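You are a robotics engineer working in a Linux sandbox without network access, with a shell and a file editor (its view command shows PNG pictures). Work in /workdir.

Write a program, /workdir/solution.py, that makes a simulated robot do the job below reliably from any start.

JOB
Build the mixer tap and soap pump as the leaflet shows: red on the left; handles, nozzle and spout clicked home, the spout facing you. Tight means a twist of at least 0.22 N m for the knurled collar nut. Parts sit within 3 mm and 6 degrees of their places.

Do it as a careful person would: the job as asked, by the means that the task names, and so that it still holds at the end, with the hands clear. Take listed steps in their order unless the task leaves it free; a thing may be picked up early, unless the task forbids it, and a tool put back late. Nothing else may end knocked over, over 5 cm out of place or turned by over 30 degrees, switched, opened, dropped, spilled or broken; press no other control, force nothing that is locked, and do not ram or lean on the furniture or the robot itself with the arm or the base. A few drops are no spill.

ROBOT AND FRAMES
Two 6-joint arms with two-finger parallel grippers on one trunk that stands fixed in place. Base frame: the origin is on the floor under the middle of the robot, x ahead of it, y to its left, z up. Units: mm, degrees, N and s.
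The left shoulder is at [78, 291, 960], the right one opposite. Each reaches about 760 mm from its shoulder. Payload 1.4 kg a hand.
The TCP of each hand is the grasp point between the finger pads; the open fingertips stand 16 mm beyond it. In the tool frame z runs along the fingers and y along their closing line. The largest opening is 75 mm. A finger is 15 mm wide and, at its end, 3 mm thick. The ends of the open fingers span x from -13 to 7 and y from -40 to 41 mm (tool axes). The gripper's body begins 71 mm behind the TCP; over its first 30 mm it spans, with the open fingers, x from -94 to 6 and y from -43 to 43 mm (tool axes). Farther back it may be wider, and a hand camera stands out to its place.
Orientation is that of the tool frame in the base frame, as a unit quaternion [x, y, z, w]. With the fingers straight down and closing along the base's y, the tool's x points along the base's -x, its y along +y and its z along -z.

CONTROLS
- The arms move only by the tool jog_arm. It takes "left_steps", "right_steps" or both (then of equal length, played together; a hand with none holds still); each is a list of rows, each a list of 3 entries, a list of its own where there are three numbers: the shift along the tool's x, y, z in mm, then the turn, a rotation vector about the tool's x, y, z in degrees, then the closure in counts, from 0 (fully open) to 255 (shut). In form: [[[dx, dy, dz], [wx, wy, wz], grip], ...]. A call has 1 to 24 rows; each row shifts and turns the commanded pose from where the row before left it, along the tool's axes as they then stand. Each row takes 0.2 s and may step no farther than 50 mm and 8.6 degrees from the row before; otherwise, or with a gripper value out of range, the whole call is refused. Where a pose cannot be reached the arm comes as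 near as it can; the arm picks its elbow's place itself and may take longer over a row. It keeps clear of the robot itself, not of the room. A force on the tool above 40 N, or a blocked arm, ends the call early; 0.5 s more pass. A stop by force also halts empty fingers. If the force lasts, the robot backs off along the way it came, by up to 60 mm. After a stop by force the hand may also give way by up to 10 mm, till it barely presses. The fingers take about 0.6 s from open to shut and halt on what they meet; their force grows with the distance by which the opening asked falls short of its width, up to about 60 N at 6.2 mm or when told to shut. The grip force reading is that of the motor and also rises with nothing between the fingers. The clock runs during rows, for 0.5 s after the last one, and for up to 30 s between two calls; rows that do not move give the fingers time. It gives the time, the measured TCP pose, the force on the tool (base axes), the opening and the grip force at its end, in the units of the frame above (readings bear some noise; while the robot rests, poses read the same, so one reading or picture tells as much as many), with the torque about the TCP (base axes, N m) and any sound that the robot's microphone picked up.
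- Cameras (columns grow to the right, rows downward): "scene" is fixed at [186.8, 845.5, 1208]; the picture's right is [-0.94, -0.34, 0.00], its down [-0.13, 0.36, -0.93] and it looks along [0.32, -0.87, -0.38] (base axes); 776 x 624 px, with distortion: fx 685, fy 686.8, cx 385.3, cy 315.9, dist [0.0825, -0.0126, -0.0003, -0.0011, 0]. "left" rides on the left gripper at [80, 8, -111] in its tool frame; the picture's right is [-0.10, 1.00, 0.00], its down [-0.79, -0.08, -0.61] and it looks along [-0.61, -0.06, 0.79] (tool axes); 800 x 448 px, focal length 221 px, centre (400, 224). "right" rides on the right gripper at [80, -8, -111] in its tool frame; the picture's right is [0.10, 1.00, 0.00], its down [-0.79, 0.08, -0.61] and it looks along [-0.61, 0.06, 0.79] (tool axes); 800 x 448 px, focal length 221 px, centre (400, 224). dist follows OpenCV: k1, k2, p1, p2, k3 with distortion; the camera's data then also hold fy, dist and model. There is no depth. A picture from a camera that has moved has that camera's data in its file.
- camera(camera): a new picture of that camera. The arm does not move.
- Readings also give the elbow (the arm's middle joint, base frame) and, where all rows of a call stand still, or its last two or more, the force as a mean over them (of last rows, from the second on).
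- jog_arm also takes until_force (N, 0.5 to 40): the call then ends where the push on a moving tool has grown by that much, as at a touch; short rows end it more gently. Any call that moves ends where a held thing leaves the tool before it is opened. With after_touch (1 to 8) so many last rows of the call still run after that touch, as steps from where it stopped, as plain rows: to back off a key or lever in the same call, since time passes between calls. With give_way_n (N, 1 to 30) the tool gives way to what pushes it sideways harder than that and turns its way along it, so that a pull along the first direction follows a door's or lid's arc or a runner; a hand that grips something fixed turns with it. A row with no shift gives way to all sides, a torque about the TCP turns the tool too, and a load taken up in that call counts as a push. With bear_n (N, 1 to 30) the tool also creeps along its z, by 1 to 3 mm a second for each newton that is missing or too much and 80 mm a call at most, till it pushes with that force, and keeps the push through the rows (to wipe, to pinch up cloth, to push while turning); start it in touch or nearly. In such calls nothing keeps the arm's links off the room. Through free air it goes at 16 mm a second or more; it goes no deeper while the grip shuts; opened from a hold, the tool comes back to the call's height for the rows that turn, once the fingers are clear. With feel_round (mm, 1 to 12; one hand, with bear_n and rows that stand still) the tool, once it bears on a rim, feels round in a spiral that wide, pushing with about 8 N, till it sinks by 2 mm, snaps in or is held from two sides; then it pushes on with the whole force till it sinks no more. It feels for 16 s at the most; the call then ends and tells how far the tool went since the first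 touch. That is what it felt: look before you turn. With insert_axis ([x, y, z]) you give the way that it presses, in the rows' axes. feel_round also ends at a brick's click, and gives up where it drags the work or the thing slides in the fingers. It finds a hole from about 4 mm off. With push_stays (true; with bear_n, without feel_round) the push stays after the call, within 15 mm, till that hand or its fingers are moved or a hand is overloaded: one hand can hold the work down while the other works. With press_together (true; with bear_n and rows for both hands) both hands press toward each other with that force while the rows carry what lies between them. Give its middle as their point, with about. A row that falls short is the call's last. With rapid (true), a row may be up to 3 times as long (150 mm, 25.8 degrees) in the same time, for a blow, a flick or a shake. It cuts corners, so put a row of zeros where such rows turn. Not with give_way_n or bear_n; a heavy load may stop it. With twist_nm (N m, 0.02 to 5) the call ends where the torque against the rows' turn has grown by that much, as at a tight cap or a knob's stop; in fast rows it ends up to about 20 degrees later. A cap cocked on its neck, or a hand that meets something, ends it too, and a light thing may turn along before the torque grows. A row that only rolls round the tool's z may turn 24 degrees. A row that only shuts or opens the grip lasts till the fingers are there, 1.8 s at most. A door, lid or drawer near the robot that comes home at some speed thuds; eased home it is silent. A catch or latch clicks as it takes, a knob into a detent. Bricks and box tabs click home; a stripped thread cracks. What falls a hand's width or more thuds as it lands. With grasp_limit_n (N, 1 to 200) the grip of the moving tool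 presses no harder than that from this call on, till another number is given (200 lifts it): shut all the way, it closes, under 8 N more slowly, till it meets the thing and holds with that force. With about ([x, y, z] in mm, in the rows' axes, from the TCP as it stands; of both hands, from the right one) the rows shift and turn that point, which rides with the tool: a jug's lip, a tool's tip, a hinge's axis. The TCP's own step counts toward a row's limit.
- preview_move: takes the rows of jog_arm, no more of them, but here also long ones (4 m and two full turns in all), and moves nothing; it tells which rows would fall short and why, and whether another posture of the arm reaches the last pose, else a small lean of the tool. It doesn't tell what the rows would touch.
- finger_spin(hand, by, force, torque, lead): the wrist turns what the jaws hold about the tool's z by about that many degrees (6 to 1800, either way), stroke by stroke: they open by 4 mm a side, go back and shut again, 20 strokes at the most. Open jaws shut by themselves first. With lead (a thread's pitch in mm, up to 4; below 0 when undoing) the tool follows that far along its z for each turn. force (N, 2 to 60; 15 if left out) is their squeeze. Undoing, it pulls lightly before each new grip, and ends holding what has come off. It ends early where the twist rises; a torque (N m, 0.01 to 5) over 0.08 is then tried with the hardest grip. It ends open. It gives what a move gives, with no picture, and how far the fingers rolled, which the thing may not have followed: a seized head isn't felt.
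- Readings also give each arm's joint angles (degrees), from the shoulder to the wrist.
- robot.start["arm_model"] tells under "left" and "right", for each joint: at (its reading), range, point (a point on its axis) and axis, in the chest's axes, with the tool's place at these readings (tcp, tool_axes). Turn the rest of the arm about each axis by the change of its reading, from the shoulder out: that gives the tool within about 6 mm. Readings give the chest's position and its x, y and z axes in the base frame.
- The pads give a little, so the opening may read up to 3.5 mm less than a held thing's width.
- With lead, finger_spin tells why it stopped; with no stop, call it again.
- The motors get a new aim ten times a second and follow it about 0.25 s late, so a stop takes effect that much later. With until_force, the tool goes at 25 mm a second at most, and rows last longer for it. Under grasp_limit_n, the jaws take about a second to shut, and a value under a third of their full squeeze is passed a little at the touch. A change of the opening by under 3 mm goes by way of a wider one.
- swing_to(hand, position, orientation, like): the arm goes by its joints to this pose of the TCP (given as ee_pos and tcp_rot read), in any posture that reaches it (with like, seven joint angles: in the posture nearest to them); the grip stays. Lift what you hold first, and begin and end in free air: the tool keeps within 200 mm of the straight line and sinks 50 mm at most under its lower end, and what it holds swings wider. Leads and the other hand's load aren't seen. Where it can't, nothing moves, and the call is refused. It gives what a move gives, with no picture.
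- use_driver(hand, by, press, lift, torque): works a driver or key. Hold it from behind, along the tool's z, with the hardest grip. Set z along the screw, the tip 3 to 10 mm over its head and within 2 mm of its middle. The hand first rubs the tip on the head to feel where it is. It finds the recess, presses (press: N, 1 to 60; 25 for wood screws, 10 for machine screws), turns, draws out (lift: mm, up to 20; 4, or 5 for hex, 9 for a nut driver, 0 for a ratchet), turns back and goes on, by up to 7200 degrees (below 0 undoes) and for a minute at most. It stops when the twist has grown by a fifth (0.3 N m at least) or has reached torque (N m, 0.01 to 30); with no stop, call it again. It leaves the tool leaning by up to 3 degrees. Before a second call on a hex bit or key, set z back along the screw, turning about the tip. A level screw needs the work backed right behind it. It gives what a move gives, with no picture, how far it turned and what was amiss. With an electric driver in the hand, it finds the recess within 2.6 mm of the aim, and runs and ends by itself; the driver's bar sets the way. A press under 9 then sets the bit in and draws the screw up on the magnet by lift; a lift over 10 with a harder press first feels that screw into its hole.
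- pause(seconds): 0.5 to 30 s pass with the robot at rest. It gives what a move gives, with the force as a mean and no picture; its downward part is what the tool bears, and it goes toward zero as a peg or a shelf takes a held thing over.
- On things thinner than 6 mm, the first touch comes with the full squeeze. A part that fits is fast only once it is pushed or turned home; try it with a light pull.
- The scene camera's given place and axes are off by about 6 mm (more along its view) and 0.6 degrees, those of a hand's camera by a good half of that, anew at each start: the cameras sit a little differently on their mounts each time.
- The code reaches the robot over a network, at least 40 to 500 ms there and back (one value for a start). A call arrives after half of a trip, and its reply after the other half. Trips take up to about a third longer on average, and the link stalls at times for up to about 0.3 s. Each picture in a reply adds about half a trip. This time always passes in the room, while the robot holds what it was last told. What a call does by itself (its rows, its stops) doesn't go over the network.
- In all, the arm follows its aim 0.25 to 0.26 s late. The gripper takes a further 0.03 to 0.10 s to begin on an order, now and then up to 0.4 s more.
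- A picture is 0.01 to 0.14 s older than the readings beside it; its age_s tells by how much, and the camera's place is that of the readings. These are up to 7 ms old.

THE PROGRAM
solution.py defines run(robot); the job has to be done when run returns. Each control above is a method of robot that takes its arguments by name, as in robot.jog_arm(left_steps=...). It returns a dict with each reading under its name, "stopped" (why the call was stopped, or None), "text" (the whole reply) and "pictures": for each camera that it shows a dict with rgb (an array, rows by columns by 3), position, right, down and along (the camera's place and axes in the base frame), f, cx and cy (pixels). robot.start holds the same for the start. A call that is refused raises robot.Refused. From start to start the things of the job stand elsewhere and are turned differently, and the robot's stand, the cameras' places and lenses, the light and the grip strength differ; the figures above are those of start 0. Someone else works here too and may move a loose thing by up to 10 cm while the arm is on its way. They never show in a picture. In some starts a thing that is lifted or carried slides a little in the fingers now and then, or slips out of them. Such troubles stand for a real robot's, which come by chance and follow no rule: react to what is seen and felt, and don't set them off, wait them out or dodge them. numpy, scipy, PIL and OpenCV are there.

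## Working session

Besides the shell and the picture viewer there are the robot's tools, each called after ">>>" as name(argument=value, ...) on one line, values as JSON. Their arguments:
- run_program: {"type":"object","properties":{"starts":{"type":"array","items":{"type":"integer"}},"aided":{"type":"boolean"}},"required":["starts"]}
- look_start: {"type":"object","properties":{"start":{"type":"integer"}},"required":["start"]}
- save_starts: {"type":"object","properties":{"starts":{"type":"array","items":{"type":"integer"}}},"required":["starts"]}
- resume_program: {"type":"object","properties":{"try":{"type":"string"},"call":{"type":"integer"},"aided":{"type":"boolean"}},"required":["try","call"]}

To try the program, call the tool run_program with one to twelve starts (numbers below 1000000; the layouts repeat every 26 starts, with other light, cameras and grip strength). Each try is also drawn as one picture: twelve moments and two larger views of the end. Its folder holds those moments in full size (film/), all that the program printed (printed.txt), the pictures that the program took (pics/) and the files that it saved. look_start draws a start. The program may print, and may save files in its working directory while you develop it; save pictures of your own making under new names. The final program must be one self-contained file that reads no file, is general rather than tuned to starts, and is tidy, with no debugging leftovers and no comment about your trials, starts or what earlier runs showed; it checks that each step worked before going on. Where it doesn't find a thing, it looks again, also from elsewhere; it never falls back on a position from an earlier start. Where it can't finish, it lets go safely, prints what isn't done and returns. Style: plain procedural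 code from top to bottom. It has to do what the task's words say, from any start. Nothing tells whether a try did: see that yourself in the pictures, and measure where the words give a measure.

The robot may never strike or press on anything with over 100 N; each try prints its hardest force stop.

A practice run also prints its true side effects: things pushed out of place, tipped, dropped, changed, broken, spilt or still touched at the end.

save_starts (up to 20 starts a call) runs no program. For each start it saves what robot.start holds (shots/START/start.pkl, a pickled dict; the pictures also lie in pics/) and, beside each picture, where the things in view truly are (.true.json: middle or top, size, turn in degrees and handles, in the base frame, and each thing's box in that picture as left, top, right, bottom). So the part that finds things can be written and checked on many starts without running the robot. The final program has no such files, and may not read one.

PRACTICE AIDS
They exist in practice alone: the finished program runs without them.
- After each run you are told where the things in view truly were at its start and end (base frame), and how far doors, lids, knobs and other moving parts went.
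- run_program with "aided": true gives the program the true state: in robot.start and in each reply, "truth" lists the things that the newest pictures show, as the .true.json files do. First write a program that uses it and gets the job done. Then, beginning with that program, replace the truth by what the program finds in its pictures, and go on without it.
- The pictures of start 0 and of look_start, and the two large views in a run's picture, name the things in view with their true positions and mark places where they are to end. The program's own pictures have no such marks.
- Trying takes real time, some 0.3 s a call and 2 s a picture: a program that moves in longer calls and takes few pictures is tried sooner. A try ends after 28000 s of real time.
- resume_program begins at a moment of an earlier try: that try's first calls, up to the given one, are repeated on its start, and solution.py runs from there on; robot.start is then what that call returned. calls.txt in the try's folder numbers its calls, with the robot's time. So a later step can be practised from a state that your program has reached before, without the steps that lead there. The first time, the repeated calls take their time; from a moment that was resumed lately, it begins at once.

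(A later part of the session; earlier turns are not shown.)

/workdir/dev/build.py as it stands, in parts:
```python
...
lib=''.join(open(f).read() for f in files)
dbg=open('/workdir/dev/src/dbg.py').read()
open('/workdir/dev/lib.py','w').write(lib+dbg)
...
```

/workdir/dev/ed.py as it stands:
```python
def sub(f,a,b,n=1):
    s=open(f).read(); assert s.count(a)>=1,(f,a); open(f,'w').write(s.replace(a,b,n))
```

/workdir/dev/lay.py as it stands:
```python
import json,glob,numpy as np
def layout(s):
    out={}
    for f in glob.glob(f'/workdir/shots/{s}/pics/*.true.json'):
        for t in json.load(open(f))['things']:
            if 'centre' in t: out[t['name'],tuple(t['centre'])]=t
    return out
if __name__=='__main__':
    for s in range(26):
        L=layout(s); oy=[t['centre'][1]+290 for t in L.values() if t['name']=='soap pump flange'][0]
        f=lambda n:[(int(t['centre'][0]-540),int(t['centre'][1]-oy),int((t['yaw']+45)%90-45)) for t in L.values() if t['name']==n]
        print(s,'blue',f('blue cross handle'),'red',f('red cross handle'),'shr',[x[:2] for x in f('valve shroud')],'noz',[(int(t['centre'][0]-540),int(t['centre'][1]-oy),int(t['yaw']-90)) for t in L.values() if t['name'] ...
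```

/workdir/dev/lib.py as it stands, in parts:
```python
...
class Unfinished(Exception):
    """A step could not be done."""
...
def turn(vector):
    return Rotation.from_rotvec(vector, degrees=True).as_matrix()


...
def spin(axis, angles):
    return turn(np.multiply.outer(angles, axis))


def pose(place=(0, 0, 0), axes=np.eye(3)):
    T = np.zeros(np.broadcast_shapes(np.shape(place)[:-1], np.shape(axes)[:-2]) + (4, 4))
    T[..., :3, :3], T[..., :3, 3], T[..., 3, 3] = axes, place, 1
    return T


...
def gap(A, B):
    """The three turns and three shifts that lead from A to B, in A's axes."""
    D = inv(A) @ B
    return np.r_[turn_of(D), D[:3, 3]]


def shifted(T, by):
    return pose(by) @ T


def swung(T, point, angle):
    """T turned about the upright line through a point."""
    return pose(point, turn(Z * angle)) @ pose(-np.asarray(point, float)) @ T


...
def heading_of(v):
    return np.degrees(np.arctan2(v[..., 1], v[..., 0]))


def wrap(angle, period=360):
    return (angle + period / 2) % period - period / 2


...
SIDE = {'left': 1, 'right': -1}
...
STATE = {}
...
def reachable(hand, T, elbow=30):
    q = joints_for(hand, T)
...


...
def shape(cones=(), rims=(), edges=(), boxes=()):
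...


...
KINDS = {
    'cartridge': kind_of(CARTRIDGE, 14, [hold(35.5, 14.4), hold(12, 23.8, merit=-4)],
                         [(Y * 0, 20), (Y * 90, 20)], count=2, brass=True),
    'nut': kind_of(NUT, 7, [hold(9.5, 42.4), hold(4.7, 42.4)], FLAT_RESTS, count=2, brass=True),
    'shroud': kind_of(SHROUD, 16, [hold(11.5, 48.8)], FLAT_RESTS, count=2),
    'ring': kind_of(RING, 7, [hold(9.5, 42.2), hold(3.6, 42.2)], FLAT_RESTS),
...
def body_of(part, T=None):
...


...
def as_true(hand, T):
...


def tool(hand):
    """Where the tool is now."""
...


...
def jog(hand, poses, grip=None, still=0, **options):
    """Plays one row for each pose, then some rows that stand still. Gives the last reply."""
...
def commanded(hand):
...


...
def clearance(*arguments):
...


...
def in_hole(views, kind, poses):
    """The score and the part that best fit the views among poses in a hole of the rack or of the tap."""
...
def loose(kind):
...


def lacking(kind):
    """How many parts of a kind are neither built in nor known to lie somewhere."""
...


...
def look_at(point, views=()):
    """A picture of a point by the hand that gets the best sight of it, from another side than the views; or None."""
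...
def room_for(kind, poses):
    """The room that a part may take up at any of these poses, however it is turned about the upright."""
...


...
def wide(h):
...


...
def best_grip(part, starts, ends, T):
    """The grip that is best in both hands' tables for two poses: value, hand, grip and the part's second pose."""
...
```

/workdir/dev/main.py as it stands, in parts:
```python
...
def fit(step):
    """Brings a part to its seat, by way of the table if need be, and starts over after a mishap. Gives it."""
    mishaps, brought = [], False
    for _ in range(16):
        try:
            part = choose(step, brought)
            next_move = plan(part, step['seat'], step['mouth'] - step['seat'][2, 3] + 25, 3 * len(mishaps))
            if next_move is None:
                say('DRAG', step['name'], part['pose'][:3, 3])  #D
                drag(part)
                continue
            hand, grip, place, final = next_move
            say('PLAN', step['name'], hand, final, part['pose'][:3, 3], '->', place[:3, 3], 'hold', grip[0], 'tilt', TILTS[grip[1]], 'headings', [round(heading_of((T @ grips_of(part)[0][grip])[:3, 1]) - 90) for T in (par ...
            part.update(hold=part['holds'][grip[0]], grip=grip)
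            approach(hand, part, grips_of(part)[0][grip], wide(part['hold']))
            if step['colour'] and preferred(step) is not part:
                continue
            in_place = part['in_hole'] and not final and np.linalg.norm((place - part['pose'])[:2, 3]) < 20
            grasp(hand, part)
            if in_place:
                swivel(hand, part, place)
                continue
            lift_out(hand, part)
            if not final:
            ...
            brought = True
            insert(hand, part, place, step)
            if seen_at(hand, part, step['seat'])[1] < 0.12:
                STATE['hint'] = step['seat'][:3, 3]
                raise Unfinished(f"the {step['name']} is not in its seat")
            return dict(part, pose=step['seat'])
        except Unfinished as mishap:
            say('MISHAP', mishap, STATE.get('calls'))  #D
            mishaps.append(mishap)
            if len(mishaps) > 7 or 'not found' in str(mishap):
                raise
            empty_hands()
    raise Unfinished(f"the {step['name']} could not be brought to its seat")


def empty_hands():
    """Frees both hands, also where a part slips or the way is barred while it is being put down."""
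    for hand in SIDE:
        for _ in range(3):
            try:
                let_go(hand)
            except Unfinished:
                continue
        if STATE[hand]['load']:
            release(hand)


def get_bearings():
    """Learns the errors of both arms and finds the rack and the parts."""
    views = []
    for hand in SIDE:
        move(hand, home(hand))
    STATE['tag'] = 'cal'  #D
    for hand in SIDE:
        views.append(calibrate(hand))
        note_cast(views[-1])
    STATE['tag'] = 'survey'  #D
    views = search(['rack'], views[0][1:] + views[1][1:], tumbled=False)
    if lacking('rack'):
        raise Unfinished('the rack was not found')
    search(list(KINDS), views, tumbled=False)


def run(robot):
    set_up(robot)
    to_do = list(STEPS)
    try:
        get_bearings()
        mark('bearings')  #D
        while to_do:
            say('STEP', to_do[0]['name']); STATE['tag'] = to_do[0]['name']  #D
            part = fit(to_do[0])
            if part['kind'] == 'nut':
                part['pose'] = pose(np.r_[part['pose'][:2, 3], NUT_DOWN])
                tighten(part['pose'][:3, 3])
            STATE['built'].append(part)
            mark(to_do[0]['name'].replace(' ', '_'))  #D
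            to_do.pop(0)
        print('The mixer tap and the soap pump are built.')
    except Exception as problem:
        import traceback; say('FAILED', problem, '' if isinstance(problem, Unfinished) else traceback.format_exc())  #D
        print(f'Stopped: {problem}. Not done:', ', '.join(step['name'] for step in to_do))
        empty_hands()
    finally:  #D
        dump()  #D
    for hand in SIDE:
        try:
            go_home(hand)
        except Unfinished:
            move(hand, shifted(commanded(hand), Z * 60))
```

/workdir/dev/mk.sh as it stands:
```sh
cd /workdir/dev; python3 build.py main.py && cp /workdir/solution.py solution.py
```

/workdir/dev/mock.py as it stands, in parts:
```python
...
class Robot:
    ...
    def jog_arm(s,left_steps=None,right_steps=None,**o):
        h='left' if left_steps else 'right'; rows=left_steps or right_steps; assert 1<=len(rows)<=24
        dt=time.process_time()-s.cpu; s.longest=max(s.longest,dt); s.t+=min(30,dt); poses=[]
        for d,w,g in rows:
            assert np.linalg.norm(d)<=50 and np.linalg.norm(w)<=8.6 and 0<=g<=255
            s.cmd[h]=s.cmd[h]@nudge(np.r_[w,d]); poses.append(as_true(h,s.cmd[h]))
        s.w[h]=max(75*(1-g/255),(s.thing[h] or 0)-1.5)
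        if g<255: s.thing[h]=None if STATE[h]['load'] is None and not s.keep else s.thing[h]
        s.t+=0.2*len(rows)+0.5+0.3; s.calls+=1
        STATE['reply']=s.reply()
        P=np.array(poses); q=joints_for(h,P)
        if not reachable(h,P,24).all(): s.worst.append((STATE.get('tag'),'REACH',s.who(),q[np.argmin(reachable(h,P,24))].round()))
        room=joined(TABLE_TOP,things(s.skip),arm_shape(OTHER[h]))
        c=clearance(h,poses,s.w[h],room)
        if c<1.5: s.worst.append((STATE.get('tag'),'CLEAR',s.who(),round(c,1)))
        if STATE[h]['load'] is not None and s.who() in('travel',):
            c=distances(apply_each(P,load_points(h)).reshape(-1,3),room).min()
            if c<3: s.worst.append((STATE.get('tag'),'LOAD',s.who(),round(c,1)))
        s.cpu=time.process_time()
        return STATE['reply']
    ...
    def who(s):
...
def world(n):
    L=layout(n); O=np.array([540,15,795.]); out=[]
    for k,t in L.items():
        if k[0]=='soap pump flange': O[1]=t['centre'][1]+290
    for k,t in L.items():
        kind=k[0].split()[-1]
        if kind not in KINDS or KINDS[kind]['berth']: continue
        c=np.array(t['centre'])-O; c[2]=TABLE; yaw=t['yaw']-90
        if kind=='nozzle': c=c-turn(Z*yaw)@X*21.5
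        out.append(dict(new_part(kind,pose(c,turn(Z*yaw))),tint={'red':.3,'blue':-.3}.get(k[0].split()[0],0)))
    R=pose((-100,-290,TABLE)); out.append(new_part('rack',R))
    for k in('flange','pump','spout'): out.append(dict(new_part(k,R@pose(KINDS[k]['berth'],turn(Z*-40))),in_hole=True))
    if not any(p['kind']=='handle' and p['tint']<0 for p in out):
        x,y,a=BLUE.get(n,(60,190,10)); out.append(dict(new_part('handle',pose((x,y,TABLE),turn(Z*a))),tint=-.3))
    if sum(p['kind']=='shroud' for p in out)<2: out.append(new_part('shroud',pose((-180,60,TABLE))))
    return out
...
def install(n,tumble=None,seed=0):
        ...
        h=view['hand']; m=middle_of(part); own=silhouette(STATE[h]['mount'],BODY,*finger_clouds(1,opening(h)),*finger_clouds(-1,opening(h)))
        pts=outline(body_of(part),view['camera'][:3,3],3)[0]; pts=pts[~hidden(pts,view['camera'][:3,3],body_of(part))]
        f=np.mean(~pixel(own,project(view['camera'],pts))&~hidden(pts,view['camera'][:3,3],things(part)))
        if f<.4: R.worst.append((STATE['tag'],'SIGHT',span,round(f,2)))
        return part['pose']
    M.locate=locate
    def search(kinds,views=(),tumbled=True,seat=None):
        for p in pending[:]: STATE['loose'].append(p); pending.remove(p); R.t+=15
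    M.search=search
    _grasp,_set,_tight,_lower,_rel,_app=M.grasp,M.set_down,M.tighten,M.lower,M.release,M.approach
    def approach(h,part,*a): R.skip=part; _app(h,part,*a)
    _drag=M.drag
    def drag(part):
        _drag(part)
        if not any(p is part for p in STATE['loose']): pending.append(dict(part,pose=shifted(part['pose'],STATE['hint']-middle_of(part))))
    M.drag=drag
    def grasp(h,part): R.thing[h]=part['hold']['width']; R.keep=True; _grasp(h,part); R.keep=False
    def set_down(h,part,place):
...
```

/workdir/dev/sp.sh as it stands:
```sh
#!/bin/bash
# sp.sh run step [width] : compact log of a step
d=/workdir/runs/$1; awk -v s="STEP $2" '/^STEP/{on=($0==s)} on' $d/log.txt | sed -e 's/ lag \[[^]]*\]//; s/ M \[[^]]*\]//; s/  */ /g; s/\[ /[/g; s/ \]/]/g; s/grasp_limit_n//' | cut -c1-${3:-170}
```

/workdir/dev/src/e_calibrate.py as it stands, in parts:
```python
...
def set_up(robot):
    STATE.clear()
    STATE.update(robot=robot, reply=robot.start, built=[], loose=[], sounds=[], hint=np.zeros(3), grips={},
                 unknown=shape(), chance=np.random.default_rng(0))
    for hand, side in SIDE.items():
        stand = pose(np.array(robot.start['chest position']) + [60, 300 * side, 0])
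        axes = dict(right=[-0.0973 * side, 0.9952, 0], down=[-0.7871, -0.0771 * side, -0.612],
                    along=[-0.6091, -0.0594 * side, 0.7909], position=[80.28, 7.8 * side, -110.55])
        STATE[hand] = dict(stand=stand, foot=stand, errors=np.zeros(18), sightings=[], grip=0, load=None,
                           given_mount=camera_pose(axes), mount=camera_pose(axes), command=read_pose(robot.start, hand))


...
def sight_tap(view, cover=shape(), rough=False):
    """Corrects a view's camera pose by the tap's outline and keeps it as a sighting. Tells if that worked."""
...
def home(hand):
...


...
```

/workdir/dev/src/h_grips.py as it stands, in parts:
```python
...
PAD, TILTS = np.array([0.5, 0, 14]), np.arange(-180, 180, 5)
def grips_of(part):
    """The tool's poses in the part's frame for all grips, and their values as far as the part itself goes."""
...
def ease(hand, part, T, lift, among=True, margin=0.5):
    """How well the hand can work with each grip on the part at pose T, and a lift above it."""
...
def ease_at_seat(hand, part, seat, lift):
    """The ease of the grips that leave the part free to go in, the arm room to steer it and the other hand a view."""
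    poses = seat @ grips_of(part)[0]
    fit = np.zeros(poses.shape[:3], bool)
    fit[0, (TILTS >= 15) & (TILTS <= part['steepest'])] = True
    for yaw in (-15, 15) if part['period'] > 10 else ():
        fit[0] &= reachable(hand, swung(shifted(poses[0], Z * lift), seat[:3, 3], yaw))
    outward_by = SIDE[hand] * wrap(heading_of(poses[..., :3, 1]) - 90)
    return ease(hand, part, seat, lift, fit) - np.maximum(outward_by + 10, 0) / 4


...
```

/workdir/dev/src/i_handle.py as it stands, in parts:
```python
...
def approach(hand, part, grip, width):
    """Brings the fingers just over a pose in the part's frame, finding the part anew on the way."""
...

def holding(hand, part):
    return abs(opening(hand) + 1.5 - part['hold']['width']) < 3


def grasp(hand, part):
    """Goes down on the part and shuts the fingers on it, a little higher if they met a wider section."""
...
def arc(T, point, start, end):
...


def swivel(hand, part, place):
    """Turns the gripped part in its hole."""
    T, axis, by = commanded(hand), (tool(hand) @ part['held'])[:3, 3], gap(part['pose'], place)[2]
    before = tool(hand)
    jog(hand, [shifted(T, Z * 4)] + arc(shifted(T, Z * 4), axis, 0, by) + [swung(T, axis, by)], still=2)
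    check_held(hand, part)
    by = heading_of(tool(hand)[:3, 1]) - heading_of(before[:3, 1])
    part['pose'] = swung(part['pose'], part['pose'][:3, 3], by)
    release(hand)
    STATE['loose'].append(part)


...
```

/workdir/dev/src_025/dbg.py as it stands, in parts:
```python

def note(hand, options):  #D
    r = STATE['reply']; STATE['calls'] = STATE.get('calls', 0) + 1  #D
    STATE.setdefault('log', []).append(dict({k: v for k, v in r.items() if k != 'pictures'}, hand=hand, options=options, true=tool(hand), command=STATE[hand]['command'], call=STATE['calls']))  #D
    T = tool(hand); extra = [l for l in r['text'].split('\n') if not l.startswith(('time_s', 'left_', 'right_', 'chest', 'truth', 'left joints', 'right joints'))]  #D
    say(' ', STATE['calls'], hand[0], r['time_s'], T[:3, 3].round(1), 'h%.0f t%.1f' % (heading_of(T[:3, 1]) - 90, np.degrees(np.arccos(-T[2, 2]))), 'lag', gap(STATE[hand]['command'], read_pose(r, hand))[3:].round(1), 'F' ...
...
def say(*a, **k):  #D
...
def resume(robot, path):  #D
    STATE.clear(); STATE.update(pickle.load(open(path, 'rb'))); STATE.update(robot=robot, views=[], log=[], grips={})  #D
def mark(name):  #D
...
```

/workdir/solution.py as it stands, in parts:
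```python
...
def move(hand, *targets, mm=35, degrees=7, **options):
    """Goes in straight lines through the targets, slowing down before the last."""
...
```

```bash
cd /workdir/dev; export OMP_NUM_THREADS=1; sed -n 120,200p mock.py; (SKIP=9 python3 mock.py plain 0 3 > mk/a.txt 2>&1 & SKIP=9 python3 mock.py plain 11 14 > mk/b.txt 2>&1; wait); cut -c1-220 mk/a.txt mk/b.txt
```

```text
    M.twist=lambda h,a:.6
    def measure_held(h,part,trust):
        R.t+=1.5; T=tool(h)@part['held']; o=OTHER[h]; cam=tool(o)@STATE[o]['mount']
        return T
    M.measure_held=measure_held; M.seen_at=lambda *a:(0,1)
    return R
if __name__=='__main__':
    mode=sys.argv[1]; verbose='v' in sys.argv
    for n in [int(a) for a in sys.argv[2:] if a!='v']:
        LOG.clear(); t0=time.process_time()
        R=install(n,None if mode=='plain' else (lambda p:p['kind'] in mode.split(',') or mode=='all' and p['kind'] not in('spout',)))
        out=io.StringIO()
        try:
            with contextlib.redirect_stdout(out): M.STEPS=Late(M.STEPS); M.run(R)
        except Exception: traceback.print_exc()
        print('=====',n,out.getvalue().strip(),'robot time',round(R.t),'calls',R.calls,'cpu',round(time.process_time()-t0),'longest',round(R.longest,1))
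        for l in LOG:
            if verbose or l.startswith(('MISHAP','FAILED','DRAG','   touch','   way','   stroke')) or l.startswith('PLAN') and ' False ' in l: print('  ',l)
        seen={}
        for w in R.worst: seen.setdefault(w[:3],[]).append(w[3])
        for k,v in seen.items(): print('   !',*k,len(v),v[0] if k[1]=='REACH' else min(v))
        sys.stdout.flush(); spec.loader.exec_module(M); globals().update({k:v for k,v in vars(M).items() if not k.startswith('__')})
===== 0 Stopped: Expected `rot_vec` to have shape (3,) or (N, 3), got (72, 36, 3). Not done: soap nozzle, red handle, blue handle, spout robot time 216 calls 27 cpu 4 longest 0.8
   FAILED Expected `rot_vec` to have shape (3,) or (N, 3), got (72, 36, 3) Traceback (most recent call last):
  File "/workdir/dev/solution.py", line 1991, in run
    part = fit(to_do[0])
  File "/workdir/dev/solution.py", line 1920, in fit
    next_move = plan(part, step['seat'], step['mouth'] - step['seat'][2, 3] + 25, 3 * len(mishaps))
  File "/workdir/dev/solution.py", line 1437, in plan
    ends = {hand: ease_at_seat(hand, part, goal, lift) for hand in SIDE}
                  ~~~~~~~~~~~~^^^^^^^^^^^^^^^^^^^^^^^^
  File "/workdir/dev/solution.py", line 1359, in ease_at_seat
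    fit[0] &= reachable(hand, swung(shifted(poses[0], Z * lift), seat[:3, 3], yaw))
              ~~~~~~~~~^^^^^^^^^^^^^^^^^^^^^^^^^^^^^^^^^^^^^^^^^^^^^^^^^^^^^^^^^^^^
  File "/workdir/dev/solution.py", line 147, in reachable
    q = joints_for(hand, T)
  File "/workdir/dev/solution.py", line 143, in joints_for
    return inverse(inv(arm['foot'] @ nudge(errors[6:12])) @ T @ inv(nudge(errors[12:]))) - errors[:6]
           ~~~~~~~^^^^^^^^^^^^^^^^^^^^^^^^^^^^^^^^^^^^^^^^^^^^^^^^^^^^^^^^^^^^^^^^^^^^^^
  File "/workdir/dev/solution.py", line 121, in inverse
    A = spin(-Z, yaw) @ T[..., :3, :3] @ DOWN
        ~~~~^^^^^^^^^
  File "/workdir/dev/solution.py", line 40, in spin
    return turn(np.multiply.outer(angles, axis))
  File "/workdir/dev/solution.py", line 32, in turn
    return Rotation.from_rotvec(vector, degrees=True).as_matrix()
           ~~~~~~~~~~~~~~~~~~~~^^^^^^^^^^^^^^^^^^^^^^
  File "scipy/spatial/transform/_rotation.pyx", line 1280, in scipy.spatial.transform._rotation.Rotation.from_rotvec
ValueError: Expected `rot_vec` to have shape (3,) or (N, 3), got (72, 36, 3)

===== 3 Stopped: Expected `rot_vec` to have shape (3,) or (N, 3), got (72, 36, 3). Not done: soap nozzle, red handle, blue handle, spout robot time 215 calls 27 cpu 3 longest 0.8
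   FAILED Expected `rot_vec` to have shape (3,) or (N, 3), got (72, 36, 3) Traceback (most recent call last):
  File "/workdir/dev/solution.py", line 1991, in run
    part = fit(to_do[0])
  File "/workdir/dev/solution.py", line 1920, in fit
    next_move = plan(part, step['seat'], step['mouth'] - step['seat'][2, 3] + 25, 3 * len(mishaps))
  File "/workdir/dev/solution.py", line 1437, in plan
    ends = {hand: ease_at_seat(hand, part, goal, lift) for hand in SIDE}
                  ~~~~~~~~~~~~^^^^^^^^^^^^^^^^^^^^^^^^
  File "/workdir/dev/solution.py", line 1359, in ease_at_seat
    fit[0] &= reachable(hand, swung(shifted(poses[0], Z * lift), seat[:3, 3], yaw))
              ~~~~~~~~~^^^^^^^^^^^^^^^^^^^^^^^^^^^^^^^^^^^^^^^^^^^^^^^^^^^^^^^^^^^^
  File "/workdir/dev/solution.py", line 147, in reachable
    q = joints_for(hand, T)
  File "/workdir/dev/solution.py", line 143, in joints_for
    return inverse(inv(arm['foot'] @ nudge(errors[6:12])) @ T @ inv(nudge(errors[12:]))) - errors[:6]
           ~~~~~~~^^^^^^^^^^^^^^^^^^^^^^^^^^^^^^^^^^^^^^^^^^^^^^^^^^^^^^^^^^^^^^^^^^^^^^
  File "/workdir/dev/solution.py", line 121, in inverse
    A = spin(-Z, yaw) @ T[..., :3, :3] @ DOWN
        ~~~~^^^^^^^^^
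  File "/workdir/dev/solution.py", line 40, in spin
    return turn(np.multiply.outer(angles, axis))
  File "/workdir/dev/solution.py", line 32, in turn
    return Rotation.from_rotvec(vector, degrees=True).as_matrix()
           ~~~~~~~~~~~~~~~~~~~~^^^^^^^^^^^^^^^^^^^^^^
  File "scipy/spatial/transform/_rotation.pyx", line 1280, in scipy.spatial.transform._rotation.Rotation.from_rotvec
ValueError: Expected `rot_vec` to have shape (3,) or (N, 3), got (72, 36, 3)

===== 11 Stopped: Expected `rot_vec` to have shape (3,) or (N, 3), got (72, 36, 3). Not done: soap nozzle, red handle, blue handle, spout robot time 214 calls 27 cpu 3 longest 0.6
   FAILED Expected `rot_vec` to have shape (3,) or (N, 3), got (72, 36, 3) Traceback (most recent call last):
  File "/workdir/dev/solution.py", line 1991, in run
    part = fit(to_do[0])
  File "/workdir/dev/solution.py", line 1920, in fit
    next_move = plan(part, step['seat'], step['mouth'] - step['seat'][2, 3] + 25, 3 * len(mishaps))
  File "/workdir/dev/solution.py", line 1437, in plan
    ends = {hand: ease_at_seat(hand, part, goal, lift) for hand in SIDE}
                  ~~~~~~~~~~~~^^^^^^^^^^^^^^^^^^^^^^^^
  File "/workdir/dev/solution.py", line 1359, in ease_at_seat
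    fit[0] &= reachable(hand, swung(shifted(poses[0], Z * lift), seat[:3, 3], yaw))
              ~~~~~~~~~^^^^^^^^^^^^^^^^^^^^^^^^^^^^^^^^^^^^^^^^^^^^^^^^^^^^^^^^^^^^
  File "/workdir/dev/solution.py", line 147, in reachable
    q = joints_for(hand, T)
  File "/workdir/dev/solution.py", line 143, in joints_for
    return inverse(inv(arm['foot'] @ nudge(errors[6:12])) @ T @ inv(nudge(errors[12:]))) - errors[:6]
           ~~~~~~~^^^^^^^^^^^^^^^^^^^^^^^^^^^^^^^^^^^^^^^^^^^^^^^^^^^^^^^^^^^^^^^^^^^^^^
  File "/workdir/dev/solution.py", line 121, in inverse
    A = spin(-Z, yaw) @ T[..., :3, :3] @ DOWN
        ~~~~^^^^^^^^^
  File "/workdir/dev/solution.py", line 40, in spin
    return turn(np.multiply.outer(angles, axis))
  File "/workdir/dev/solution.py", line 32, in turn
    return Rotation.from_rotvec(vector, degrees=True).as_matrix()
           ~~~~~~~~~~~~~~~~~~~~^^^^^^^^^^^^^^^^^^^^^^
  File "scipy/spatial/transform/_rotation.pyx", line 1280, in scipy.spatial.transform._rotation.Rotation.from_rotvec
ValueError: Expected `rot_vec` to have shape (3,) or (N, 3), got (72, 36, 3)

===== 14 Stopped: Expected `rot_vec` to have shape (3,) or (N, 3), got (72, 36, 3). Not done: soap nozzle, red handle, blue handle, spout robot time 215 calls 27 cpu 3 longest 0.6
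   FAILED Expected `rot_vec` to have shape (3,) or (N, 3), got (72, 36, 3) Traceback (most recent call last):
  File "/workdir/dev/solution.py", line 1991, in run
    part = fit(to_do[0])
  File "/workdir/dev/solution.py", line 1920, in fit
    next_move = plan(part, step['seat'], step['mouth'] - step['seat'][2, 3] + 25, 3 * len(mishaps))
  File "/workdir/dev/solution.py", line 1437, in plan
    ends = {hand: ease_at_seat(hand, part, goal, lift) for hand in SIDE}
                  ~~~~~~~~~~~~^^^^^^^^^^^^^^^^^^^^^^^^
  File "/workdir/dev/solution.py", line 1359, in ease_at_seat
    fit[0] &= reachable(hand, swung(shifted(poses[0], Z * lift), seat[:3, 3], yaw))
              ~~~~~~~~~^^^^^^^^^^^^^^^^^^^^^^^^^^^^^^^^^^^^^^^^^^^^^^^^^^^^^^^^^^^^
  File "/workdir/dev/solution.py", line 147, in reachable
    q = joints_for(hand, T)
  File "/workdir/dev/solution.py", line 143, in joints_for
    return inverse(inv(arm['foot'] @ nudge(errors[6:12])) @ T @ inv(nudge(errors[12:]))) - errors[:6]
           ~~~~~~~^^^^^^^^^^^^^^^^^^^^^^^^^^^^^^^^^^^^^^^^^^^^^^^^^^^^^^^^^^^^^^^^^^^^^^
  File "/workdir/dev/solution.py", line 121, in inverse
    A = spin(-Z, yaw) @ T[..., :3, :3] @ DOWN
        ~~~~^^^^^^^^^
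  File "/workdir/dev/solution.py", line 40, in spin
    return turn(np.multiply.outer(angles, axis))
  File "/workdir/dev/solution.py", line 32, in turn
    return Rotation.from_rotvec(vector, degrees=True).as_matrix()
           ~~~~~~~~~~~~~~~~~~~~^^^^^^^^^^^^^^^^^^^^^^
  File "scipy/spatial/transform/_rotation.pyx", line 1280, in scipy.spatial.transform._rotation.Rotation.from_rotvec
ValueError: Expected `rot_vec` to have shape (3,) or (N, 3), got (72, 36, 3)
```

```bash
cd /workdir/dev; export OMP_NUM_THREADS=1
python3 - <<'E'
from ed import sub
sub('src/h_grips.py','''    poses = seat @ grips_of(part)[0]
    fit = np.zeros(poses.shape[:3], bool)
    fit[0, (TILTS >= 15) & (TILTS <= part['steepest'])] = True
    for yaw in (-15, 15) if part['period'] > 10 else ():
        fit[0] &= reachable(hand, swung(shifted(poses[0], Z * lift), seat[:3, 3], yaw))
    outward_by = SIDE[hand] * wrap(heading_of(poses[..., :3, 1]) - 90)
    return ease(hand, part, seat, lift, fit) - np.maximum(outward_by + 10, 0) / 4
''','''    poses = seat @ grips_of(part)[0]
    free = np.zeros(poses.shape[:3], bool)
    free[0, (TILTS >= 15) & (TILTS <= part['steepest'])] = True
    for yaw in (-15, 15) if part['period'] > 10 else ():
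        free[free] = reachable(hand, swung(shifted(poses[free], Z * lift), seat[:3, 3], yaw))
    outward_by = SIDE[hand] * wrap(heading_of(poses[..., :3, 1]) - 90)
    return ease(hand, part, seat, lift, free) - np.maximum(outward_by + 10, 0) / 4
''')
sub('mock.py',"R@pose(KINDS[k]['berth'],turn(Z*-40)))","R@pose(KINDS[k]['berth'],turn(Z*float(os.environ.get('YAW',[t['yaw']-90 for kk,t in L.items() if kk[0]=='swivel spout'][0])))@KINDS[k]['lean']))")
sub('mock.py',"""        if STATE[h]['load'] is not None and s.who() in('travel',):""","""        if s.skip is not None and s.skip['kind']=='spout' and s.w[h]>25:
            c=clearance(h,poses,s.w[h],body_of(s.skip,s.last if s.who()=='release' else None))
            if c<5: s.worst.append((STATE.get('tag'),'SELF',s.who(),round(c,1)))
        if STATE[h]['load'] is not None: s.last=as_true(h,s.cmd[h])@STATE[h]['load']['held']
        if STATE[h]['load'] is not None and s.who() in('travel',):""")
sub('mock.py',"l.startswith('PLAN') and ' False ' in l","l.startswith('PLAN') and (' False ' in l or 'PLAN' in os.environ)")
E
sh mk.sh; (PLAN=1 SKIP=10 python3 mock.py plain 0 3 7 > mk/a.txt 2>&1 & PLAN=1 SKIP=10 python3 mock.py plain 11 14 1 > mk/b.txt 2>&1; wait); cut -c1-220 mk/a.txt mk/b.txt | head -80
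```

```text
===== 0 The mixer tap and the soap pump are built. robot time 530 calls 149 cpu 23 longest 2.1
   PLAN soap nozzle right False [ -72.29 -420.01  -65.  ] -> [-153.    0.  -65.] hold 0 tilt 30 headings [-18, -250] lean 0
   PLAN soap nozzle right True [-153.   -0.  -65.] -> [   0.  -170.    37.5] hold 0 tilt 30 headings [-40, 20] lean 0
   PLAN red handle left True [168. 253. -65.] -> [ 0. 75. 76.] hold 0 tilt 50 headings [-38, 0] lean 0
   DRAG blue handle [106.  84. -65.]
      touch 9.7 left
      touch 9.7 left
      way out [10.  9.  9.  7.  7.  7.  7.  7. 10. 14. 13. 15. 15. 15. 15. 14. 15. 12. 16. 16. 16. 14. 19. 25. 32. 39. 45. 45. 45. 45. 45. 45. 45. 45.]
   PLAN blue handle left False [-44. 234. -65.] -> [-153.    0.  -65.] hold 0 tilt 30 headings [28, -30] lean 0
   PLAN blue handle right True [-153.    0.  -65.] -> [  0. -75.  76.] hold 0 tilt 30 headings [60, 0] lean 0
   PLAN spout right False [ -26. -290.  -59.] -> [ -26. -290.  -59.] hold 0 tilt 40 headings [-40, 60] lean 2
   PLAN spout right True [ -26. -290.  -59.] -> [ 0.  0. 32.] hold 0 tilt 65 headings [-40, 80] lean 0
===== 3 The mixer tap and the soap pump are built. robot time 468 calls 131 cpu 20 longest 1.6
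   PLAN soap nozzle right False [  25.21 -431.6   -65.  ] -> [-153.    0.  -65.] hold 0 tilt 30 headings [-33, -250] lean 0
   PLAN soap nozzle right True [-153.    0.  -65.] -> [   0.  -170.    37.5] hold 0 tilt 30 headings [-40, 20] lean 0
   PLAN red handle left True [ 93. 300. -65.] -> [ 0. 75. 76.] hold 0 tilt 30 headings [27, 0] lean 0
   PLAN blue handle left False [ 60. 190. -65.] -> [-153.    0.  -65.] hold 0 tilt 30 headings [10, -30] lean 0
   PLAN blue handle right True [-153.   -0.  -65.] -> [  0. -75.  76.] hold 0 tilt 30 headings [60, 0] lean 0
   PLAN spout right False [ -26. -290.  -59.] -> [ -26. -290.  -59.] hold 0 tilt 40 headings [-40, 60] lean 2
   PLAN spout right True [ -26. -290.  -59.] -> [ 0.  0. 32.] hold 0 tilt 65 headings [-40, 80] lean 0
   ! blue handle CLEAR grasp 1 1.1
===== 7 The mixer tap and the soap pump are built. robot time 467 calls 132 cpu 15 longest 1.2
   PLAN soap nozzle right False [  28.51 -413.91  -65.  ] -> [-153.    0.  -65.] hold 0 tilt 30 headings [-35, -250] lean 0
   PLAN soap nozzle right True [-153.   -0.  -65.] -> [   0.  -170.    37.5] hold 0 tilt 30 headings [-40, 20] lean 0
   PLAN red handle left True [136. 312. -65.] -> [ 0. 75. 76.] hold 0 tilt 40 headings [-37, 0] lean 0
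   PLAN blue handle left False [ 48. 197. -65.] -> [-153.    0.  -65.] hold 0 tilt 30 headings [-39, -30] lean 0
   PLAN blue handle right True [-153.   -0.  -65.] -> [  0. -75.  76.] hold 0 tilt 30 headings [60, 0] lean 0
   PLAN spout right False [ -26. -290.  -59.] -> [ -26. -290.  -59.] hold 0 tilt 40 headings [-40, 60] lean 2
   PLAN spout right True [ -26. -290.  -59.] -> [ 0.  0. 32.] hold 0 tilt 65 headings [-40, 80] lean 0
   ! soap nozzle CLEAR approach 1 0.7
===== 11 The mixer tap and the soap pump are built. robot time 467 calls 130 cpu 19 longest 1.6
   PLAN soap nozzle right False [ -31.38 -425.25  -65.  ] -> [-153.    0.  -65.] hold 0 tilt 30 headings [-24, 90] lean 0
   PLAN soap nozzle right True [-153.   -0.  -65.] -> [   0.  -170.    37.5] hold 0 tilt 30 headings [-50, 10] lean 0
   PLAN red handle left True [105. 313. -65.] -> [ 0. 75. 76.] hold 0 tilt 40 headings [-48, 0] lean 0
   PLAN blue handle left False [ 94. 180. -65.] -> [-153.    0.  -65.] hold 0 tilt 35 headings [-43, -60] lean 0
   PLAN blue handle right True [-153.    0.  -65.] -> [  0. -75.  76.] hold 0 tilt 30 headings [30, 0] lean 0
   PLAN spout right False [ -26. -290.  -59.] -> [ -26. -290.  -59.] hold 0 tilt 40 headings [-40, 60] lean 2
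   PLAN spout right True [ -26. -290.  -59.] -> [ 0.  0. 32.] hold 0 tilt 65 headings [-40, 80] lean 0
===== 14 The mixer tap and the soap pump are built. robot time 470 calls 133 cpu 20 longest 1.4
   PLAN soap nozzle right False [  43.8  -402.65  -65.  ] -> [-153.    0.  -65.] hold 0 tilt 40 headings [30, -40] lean 0
   PLAN soap nozzle right True [-153.    0.  -65.] -> [   0.  -170.    37.5] hold 0 tilt 30 headings [-260, 10] lean 0
   PLAN red handle left True [102. 302. -65.] -> [ 0. 75. 76.] hold 0 tilt 30 headings [38, 0] lean 0
   PLAN blue handle left False [ 38. 182. -65.] -> [-153.    0.  -65.] hold 0 tilt 30 headings [-40, -30] lean 0
   PLAN blue handle right True [-153.    0.  -65.] -> [  0. -75.  76.] hold 0 tilt 30 headings [60, 0] lean 0
   PLAN spout right False [ -26. -290.  -59.] -> [ -26. -290.  -59.] hold 0 tilt 40 headings [-40, 60] lean 2
   PLAN spout right True [ -26. -290.  -59.] -> [ 0.  0. 32.] hold 0 tilt 65 headings [-40, 80] lean 0
===== 1 The mixer tap and the soap pump are built. robot time 467 calls 131 cpu 18 longest 1.5
   PLAN soap nozzle right False [   7.44 -458.29  -65.  ] -> [-153.    0.  -65.] hold 0 tilt 30 headings [-23, 80] lean 0
   PLAN soap nozzle right True [-153.   -0.  -65.] -> [   0.  -170.    37.5] hold 0 tilt 30 headings [-40, 20] lean 0
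   PLAN red handle left True [143. 262. -65.] -> [ 0. 75. 76.] hold 0 tilt 35 headings [13, 0] lean 0
   PLAN blue handle left False [ 84. 159. -65.] -> [-195.  -50.  -65.] hold 2 tilt 30 headings [-36, -60] lean 0
   PLAN blue handle right True [-195.  -50.  -65.] -> [  0. -75.  76.] hold 0 tilt 30 headings [30, 0] lean 0
   PLAN spout right False [ -26. -290.  -59.] -> [ -26. -290.  -59.] hold 0 tilt 40 headings [-40, 60] lean 2
   PLAN spout right True [ -26. -290.  -59.] -> [ 0.  0. 32.] hold 0 tilt 65 headings [-40, 80] lean 0
```

```bash
cd /workdir/dev; ./sp.sh 025_start8 "blue handle" 150 | grep -E "DRAG|TRUTH blue|touch|way out|MISHAP|FOUND|PLAN|FAILED" | awk '/TRUTH/{if($0==p)next;p=$0}1' | cut -c1-150 | head -90; ls /workdir/runs/025_start8/ | head -40; ls; cat w4.py
```

```text
DRAG blue handle [86.19 43.9 -65.]
 touch -0.3 left
 touch 0.9 left
 way out [5. 9. 8. 8. 7. 4.]
MARK touch 754 MB 216 cpu 169 threads 1 1 02:30
 TRUTH blue cross handle [84. 49. -51.] tilt 0 yaw -66.0
 TRUTH blue cross handle [88. 61. -48.] tilt 25 yaw -37.0
 TRUTH blue cross handle [89. 64. -47.] tilt 32 yaw -31.0
FOUND handle [88.39 54.99 -65.] tilt 0 yaw 38 tint -0.10
DRAG blue handle [88.39 54.99 -65.]
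 touch 2.8 left
MISHAP the handle was not where it had been 819
FOUND handle [88.09 54.62 -65.] tilt 0 yaw 50 tint -0.08
DRAG blue handle [88.09 54.62 -65.]
 touch 2.4 left
MISHAP the handle was not where it had been 879
FOUND handle [88.59 52.51 -65.] tilt 0 yaw 53 tint -0.11
DRAG blue handle [88.59 52.51 -65.]
 touch 1.8 left
MISHAP the handle was not where it had been 888
FOUND handle [88.5 53.03 -65.] tilt 0 yaw 53 tint -0.13
DRAG blue handle [88.5 53.03 -65.]
 touch 2.1 left
MISHAP the handle was not where it had been 897
FOUND handle [89.4 51.09 -65.] tilt 0 yaw 54 tint -0.13
DRAG blue handle [89.4 51.09 -65.]
 touch 2.1 left
 touch 4.6 left
 way out [7. 8. 7. 7. 7. 7. 7. 8. 8. 8. 8. 8. 8. 8. 10. 11. 10. 14. 13. 13. 13. 13. 13. 13. 13. 13. 13. 13. 13. 13. 13. 13. 13. 19. 25. 31. 37. 42. 45
MARK touch 911 MB 245 cpu 526 threads 1 1 02:52
 TRUTH blue cross handle [91. 57. -49.] tilt 10 yaw -40.0
 TRUTH blue cross handle [89. 55. -51.] tilt 0 yaw -50.0
FOUND handle [90.46 50.08 -65.] tilt 0 yaw 42 tint -0.05
DRAG blue handle [90.46 50.08 -65.]
 touch 2.7 left
 touch 4.9 left
 way out [5. 7. 7. 7. 7. 9. 9. 9. 7. 7. 7. 7. 7. 9. 13. 10. 11. 14. 14. 14. 14. 14. 17. 16. 16. 16. 16. 16. 16. 16. 16. 16. 16. 16. 22. 27. 31. 37. 42
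MARK touch 958 MB 245 cpu 551 threads 1 1 02:54
 TRUTH blue cross handle [87. 57. -51.] tilt 0 yaw -50.0
 TRUTH blue cross handle [89. 63. -48.] tilt 18 yaw -35.0
 TRUTH blue cross handle [93. 75. -47.] tilt 32 yaw -13.0
 TRUTH blue cross handle [95. 69. -51.] tilt 0 yaw -8.0
FOUND handle [95.99 64.4 -65.] tilt 0 yaw 83 tint -0.13
DRAG blue handle [95.99 64.4 -65.]
 touch 8.0 left
MISHAP the handle was not where it had been 993
FOUND handle [95.99 66.5 -65.] tilt 0 yaw 82 tint -0.13
DRAG blue handle [95.99 66.5 -65.]
 touch 7.6 left
MISHAP the handle was not where it had been 1002
FOUND handle [96.65 65.71 -65.] tilt 0 yaw 82 tint -0.12
DRAG blue handle [96.65 65.71 -65.]
 touch 8.4 left
MISHAP the handle was not where it had been 1011
FOUND handle [96.44 66.12 -65.] tilt 0 yaw 82 tint -0.14
DRAG blue handle [96.44 66.12 -65.]
 touch 8.1 left
MISHAP the handle was not where it had been 1020
FAILED the handle was not where it had been 
calls.txt
film
film.png
log.txt
mark_bearings.pkl
mark_blue_cartridge.pkl
mark_left_collar_nut.pkl
mark_left_shroud.pkl
mark_red_cartridge.pkl
mark_red_handle.pkl
mark_right_collar_nut.pkl
mark_right_shroud.pkl
mark_soap_nozzle.pkl
mark_soap_pump.pkl
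mark_soap_pump_flange.pkl
mark_spout_bush.pkl
mark_touch.pkl
mark_trim_ring.pkl
pics
printed.txt
solution.py
state.pkl
base0.py
build.py
c1.py
dims.py
dims2.py
dims3.py
e1.py
ed.py
ef.py
f1.py
f2.py
f3.py
fing.pkl
geo.py
held_cases.pkl
k1.py
kin.py
l1.py
lay.py
lg.sh
lib.py
m1.txt
m11.txt
m12.txt
m7.txt
m8.txt
main.py
main_024.py
main_025.py
mk
mk.sh
mock.py
mont.py
n1.py
n2.py
n3.py
n4.py
n5.py
n6.py
o1.txt
o2.txt
old_handle.py
p1.py
p2.py
p3.py
p4.py
par.pkl
q1.py
q10.py
q11.py
q2.py
q3.py
q4.py
q5.py
q6.py
q7.py
q8.py
q9.py
r1.py
rep.sh
s1.py
s2.py
sim0.py
solution.py
sp.sh
src
src_021
src_023
src_024
src_025
t1.py
t2.py
t3.py
t4.py
t5.py
t6.py
t7.py
t8.py
t9.py
tr.py
v1.py
v2.py
v3.py
v4.py
v5.py
vw.py
w1.py
w10.py
w11.py
w2.py
w3.py
w4.py
w5.py
w6.py
w7.py
w7a.txt
w7b.txt
w8.py
w9.py
x1.py
x2.py
x3.py
x4.py
x5.py
x6.py
x7.py
x8.py
x9.py
xl.py
xlib.py
zoom.py
from vw import *
from vw import _load
import lib,time
np.set_printoptions(linewidth=200,precision=0,suppress=True)
S=_load('025_start8'); STATE['loose']=[p for p in S['loose'] if p['kind']!='handle']
t0=time.time()
for y in (50,60,70,80,90,100):
    row=''
    for x in (86,94,102,110):
        for yaw in range(0,90,10):
            p=new_part('handle',pose((x,y,TABLE),turn(Z*yaw))); v=ease('left',p,p['pose'],50)
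            row+=str(np.unravel_index(v.argmax(),v.shape)[0]) if v.max()>-np.inf else '.'
        row+='  '
    print(y,row)
print(time.time()-t0)
```

```bash
cd /workdir/dev; export OMP_NUM_THREADS=1
python3 - <<'E'
from ed import sub
sub('src/i_handle.py','''def swivel(hand, part, place):
    """Turns the gripped part in its hole."""
    T, axis, by = commanded(hand), (tool(hand) @ part['held'])[:3, 3], gap(part['pose'], place)[2]
    before = tool(hand)
    jog(hand, [shifted(T, Z * 4)] + arc(shifted(T, Z * 4), axis, 0, by) + [swung(T, axis, by)], still=2)
''','''def swivel(hand, part, by, lift):
    """Turns the gripped part in its hole by an angle, lifting it a little meanwhile."""
    T, before, axis = commanded(hand), tool(hand), (tool(hand) @ part['held'])[:3, 3]
    jog(hand, [shifted(T, Z * lift)] + arc(shifted(T, Z * lift), axis, 0, by) + [swung(T, axis, by)], still=2)
''')
sub('main.py','swivel(hand, part, place)',"swivel(hand, part, gap(part['pose'], place)[2], 4)")
sub('main.py',"""            part.update(hold=part['holds'][grip[0]], grip=grip)
            approach(hand, part, grips_of(part)[0][grip], wide(part['hold']))
""","""            reach_for(hand, part, grip)
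""")
sub('src/i_handle.py','''def holding(''','''def reach_for(hand, part, grip):
    part.update(hold=part['holds'][grip[0]], grip=grip)
    approach(hand, part, grips_of(part)[0][grip], wide(part['hold']))


def holding(''')
sub('main.py','for _ in range(16):','for _ in range(24):')
sub('main.py','''            mishaps.append(mishap)
''','''            mishaps.append(mishap)
            STATE['knocks'] = bool(not lacking('nozzle') and not loose('nozzle'))
''')
sub('main.py','''def empty_hands():''','''def straighten(part):
    """Looks at a part that swivels in its seat, and turns it back if it has been knocked round."""
    seat, STATE['built'] = part['pose'], [other for other in STATE['built'] if other is not part]
    for _ in range(5):
        STATE['loose'], STATE['unknown'], views = loose('rack'), room_for(part['kind'], [seat]), []
        for _ in range(2):
            views += filter(None, [look_at(seat[:3, 3] + Z * 18, views)])
        views = [view for view in views if sight_tap(view, STATE['unknown'])]
        part = in_hole(views, part['kind'], seat @ pose(axes=spin(Z, np.arange(0, 360, 2.5))))[1]
        STATE['loose'], STATE['unknown'], off = loose('rack') + [part], shape(), gap(part['pose'], seat)[2]
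        say('STRAIGHTEN', len(views), off)  #D
        if abs(off) < 4:
            return
        starts = {hand: ease(hand, part, part['pose'], 40) for hand in SIDE}
        for by in off * np.array([1, 0.6, 0.3]):
            place = swung(part['pose'], seat[:3, 3], by)
            value, hand, grip, _ = best_grip(part, starts, {hand: ease(hand, part, place, 40) for hand in SIDE}, place)
            if value > -np.inf:
                reach_for(hand, part, grip)
                grasp(hand, part)
                swivel(hand, part, by, 0)
                break
    raise Unfinished(f"the {part['kind']} is not straight")


def empty_hands():''')
sub('main.py','''        get_bearings()
        mark('bearings')  #D
''','''        if os.path.exists('/workdir/dev/RESUME'): resume(robot, open('/workdir/dev/RESUME').read().strip()); to_do = to_do[len(STATE['built']):]  #D
        else:  #D
            get_bearings()  #D
        #F get_bearings()
        mark('bearings')  #D
''')
sub('main.py','''        print('The mixer''','''        if STATE['knocks']:
            straighten(next(part for part in STATE['built'] if part['kind'] == 'nozzle'))
        print('The mixer''')
sub('src/e_calibrate.py','unknown=shape(),','unknown=shape(), knocks=False,')
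sub('src/dbg.py',"STATE.update(robot=robot, views=[], log=[], grips={})  #D","STATE.update(robot=robot, views=[], log=[], grips={}); STATE.setdefault('knocks', False); [p.update(KINDS[p['kind']]) for p in STATE['loose'] + STATE['built']]; STATE['reply'] = robot.start  #D")
E
cat build.py mk.sh; grep -n "MARK red_handle" /workdir/runs/025_start8/log.txt; sed -n '738,748p' /workdir/runs/025_start8/calls.txt | cut -c1-150
```

```text
import sys,glob,re
# build.py [main.py] [final]
args=sys.argv[1:]; final='final' in args; args=[a for a in args if a!='final']
files=sorted(glob.glob('/workdir/dev/src/[a-y]_*.py'))
lib=''.join(open(f).read() for f in files)
dbg=open('/workdir/dev/src/dbg.py').read()
open('/workdir/dev/lib.py','w').write(lib+dbg)
if args:
    src=lib+('' if final else dbg)+''.join(open(a).read() for a in args)
    if final: src=''.join(l for l in src.splitlines(True) if not l.rstrip().endswith('#D'))
    compile(src,'solution.py','exec'); open('/workdir/solution.py','w').write(src)
cd /workdir/dev; python3 build.py main.py && cp /workdir/solution.py solution.py
1085:MARK red_handle 741 MB 216 cpu 161 threads 1 1 02:29
738 1624.6 s jog_arm
739 1626.7 s jog_arm
740 1627.1 s camera
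741 1627.7 s camera
742 1635.5 s jog_arm
743 1640.2 s jog_arm
744 1640.6 s camera
745 1642.8 s jog_arm
746 1645.2 s jog_arm
747 1645.6 s camera
748 1651.2 s jog_arm
```

```bash
cd /workdir/dev; export OMP_NUM_THREADS=1
python3 - <<'E'
from ed import sub
sub('main.py','''        if os.path.exists('/workdir/dev/RESUME'): resume(robot, open('/workdir/dev/RESUME').read().strip()); to_do = to_do[len(STATE['built']):]  #D
        else:  #D
            get_bearings()  #D
        #F get_bearings()
        mark('bearings')  #D
''','''        get_bearings()
        mark('bearings'); to_do = to_do[len(STATE['built']) if RESUME else 0:]  #D
''')
sub('main.py','''    views = []
    for hand in SIDE:
        move(hand, home(hand))
''','''    if RESUME: return resume(STATE['robot'], RESUME)  #D
    views = []
    for hand in SIDE:
        move(hand, home(hand))
''')
sub('main.py',"STATE['knocks'] = bool(not lacking('nozzle') and not loose('nozzle'))","STATE['shaken'] = list(STATE['built'])")
sub('main.py','''        if STATE['knocks']:
            straighten(next(part for part in STATE['built'] if part['kind'] == 'nozzle'))
''','''        for part in STATE['shaken']:
            if part['kind'] == 'nozzle':
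                straighten(part)
''')
sub('src/e_calibrate.py','knocks=False','shaken=[]')
sub('src/dbg.py',"STATE.setdefault('knocks', False)","STATE.setdefault('shaken', [])")
sub('src/dbg.py',"def note(","RESUME = ''  #D\ndef note(")
sub('mock.py',"    M.search=search\n","    M.search=search; M.straighten=lambda p:None\n")
E
cat > res.sh <<'E'
#!/bin/bash
# res.sh RUN MARK : builds a solution.py that goes on from that mark
cd /workdir/dev; sh mk.sh; sed -i "s|^RESUME = ''|RESUME = '/workdir/runs/$1/mark_$2.pkl'|" /workdir/solution.py; grep "MARK $2 " /workdir/runs/$1/log.txt | cut -d' ' -f1-3
E
chmod +x res.sh; sh mk.sh; (SKIP=11 python3 mock.py handle 1 > mk/a.txt 2>&1 & python3 mock.py flange 7 > mk/b.txt 2>&1; wait); cut -c1-200 mk/a.txt | head -30;  cut -c1-200 mk/b.txt | head -20; grep -A12 "could not\|Stopped" mk/all_*.txt | grep -i "flange\|=====" | cut -c1-220 | head -20; ./res.sh 025_start8 red_handle
```

```text
===== 1 Stopped: the red handle could not be brought to its seat. Not done: red handle, blue handle, spout robot time 1013 calls 219 cpu 56 longest 1.6
   DRAG red handle [-166.6   257.54  -32.57]
      touch 10.0 left
      touch 10.0 left
      way out [45. 45. 45. 45. 45. 45. 45. 45. 45.]
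   DRAG red handle [-190.6   305.54  -32.57]
      touch 10.0 left
      touch 10.0 left
      way out [45.]
   DRAG red handle [-190.6   305.54  -32.57]
      touch 10.0 left
      touch 10.0 left
      way out [45.]
   DRAG red handle [-190.6   305.54  -32.57]
      touch 10.0 left
      touch 10.0 left
      way out [45.]
   DRAG red handle [-190.6   305.54  -32.57]
      touch 10.0 left
      touch 10.0 left
      way out [45.]
   DRAG red handle [-190.6   305.54  -32.57]
      touch 10.0 left
      touch 10.0 left
      way out [45.]
   DRAG red handle [-190.6   305.54  -32.57]
      touch 10.0 left
      touch 10.0 left
      way out [45.]
   DRAG red handle [-190.6   305.54  -32.57]
===== 7 The mixer tap and the soap pump are built. robot time 1354 calls 474 cpu 44 longest 2.4
   PLAN soap pump flange right False [ -96.79 -152.13  -54.33] -> [-194.95 -137.1   -54.33] hold 1 tilt 110 headings [-64, 30] lean 68
      stroke left 37 120 -0.87
      stroke right 87 120 -0.87
   PLAN soap nozzle right False [  28.51 -413.91  -65.  ] -> [-153.    0.  -65.] hold 0 tilt 30 headings [-35, -250] lean 0
   PLAN blue handle left False [ 48. 197. -65.] -> [-153.    0.  -65.] hold 0 tilt 30 headings [-39, -30] lean 0
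   PLAN spout right False [ -26. -290.  -59.] -> [ -26. -290.  -59.] hold 0 tilt 40 headings [-40, 60] lean 2
   ! soap nozzle CLEAR approach 1 0.7
mk/all_1.txt:===== 1 Stopped: the red handle could not be brought to its seat. Not done: red handle, blue handle, spout robot time 2318 calls 683 cpu 202 longest 9.8
mk/all_1.txt-   PLAN soap pump flange left False [-97.69 237.87 -33.3 ] -> [-195.    -49.19  -54.33] hold 1 tilt -85 headings [-69, -90] lean 68
mk/all_1.txt-   ! soap pump flange REACH release 1 [-54.  73.  36.  85.   5. -35.]
mk/all_3.txt:===== 3 Stopped: the red handle could not be brought to its seat. Not done: red handle, blue handle, spout robot time 2239 calls 681 cpu 144 longest 6.1
mk/all_3.txt-   PLAN soap pump flange left False [-10.42 264.06 -21.  ] -> [-140.     97.51  -45.76] hold 1 tilt -125 headings [-18, 60] lean 88
mk/all_7.txt:===== 7 Stopped: the soap pump flange could not be brought to its seat. Not done: soap pump flange, spout bush, red cartridge, blue cartridge, left collar nut, right collar nut, trim ring, left shroud, right
mk/all_7.txt-   DRAG soap pump flange [  35.02 -277.28  -21.  ]
mk/all_7.txt-   DRAG soap pump flange [  59.02 -295.28  -21.  ]
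mk/all_7.txt-   DRAG soap pump flange [  77.02 -307.28  -21.  ]
mk/all_7.txt:   FAILED the soap pump flange could not be brought to its seat 
mk/all_7.txt-   ! soap pump flange CLEAR travel 3 -11.7
mk/all_7.txt-   ! soap pump flange CLEAR approach 2 -11.6
mk/all_7.txt-   ! soap pump flange REACH drag 1 [  9.  76.  23.  76. -34. -75.]
mk/all_7.txt-   ! soap pump flange CLEAR drag 2 -10.6
mk/all_9.txt:===== 9 Stopped: the red handle could not be brought to its seat. Not done: red handle, blue handle, spout robot time 2214 calls 663 cpu 144 longest 9.6
MARK red_handle 741
```

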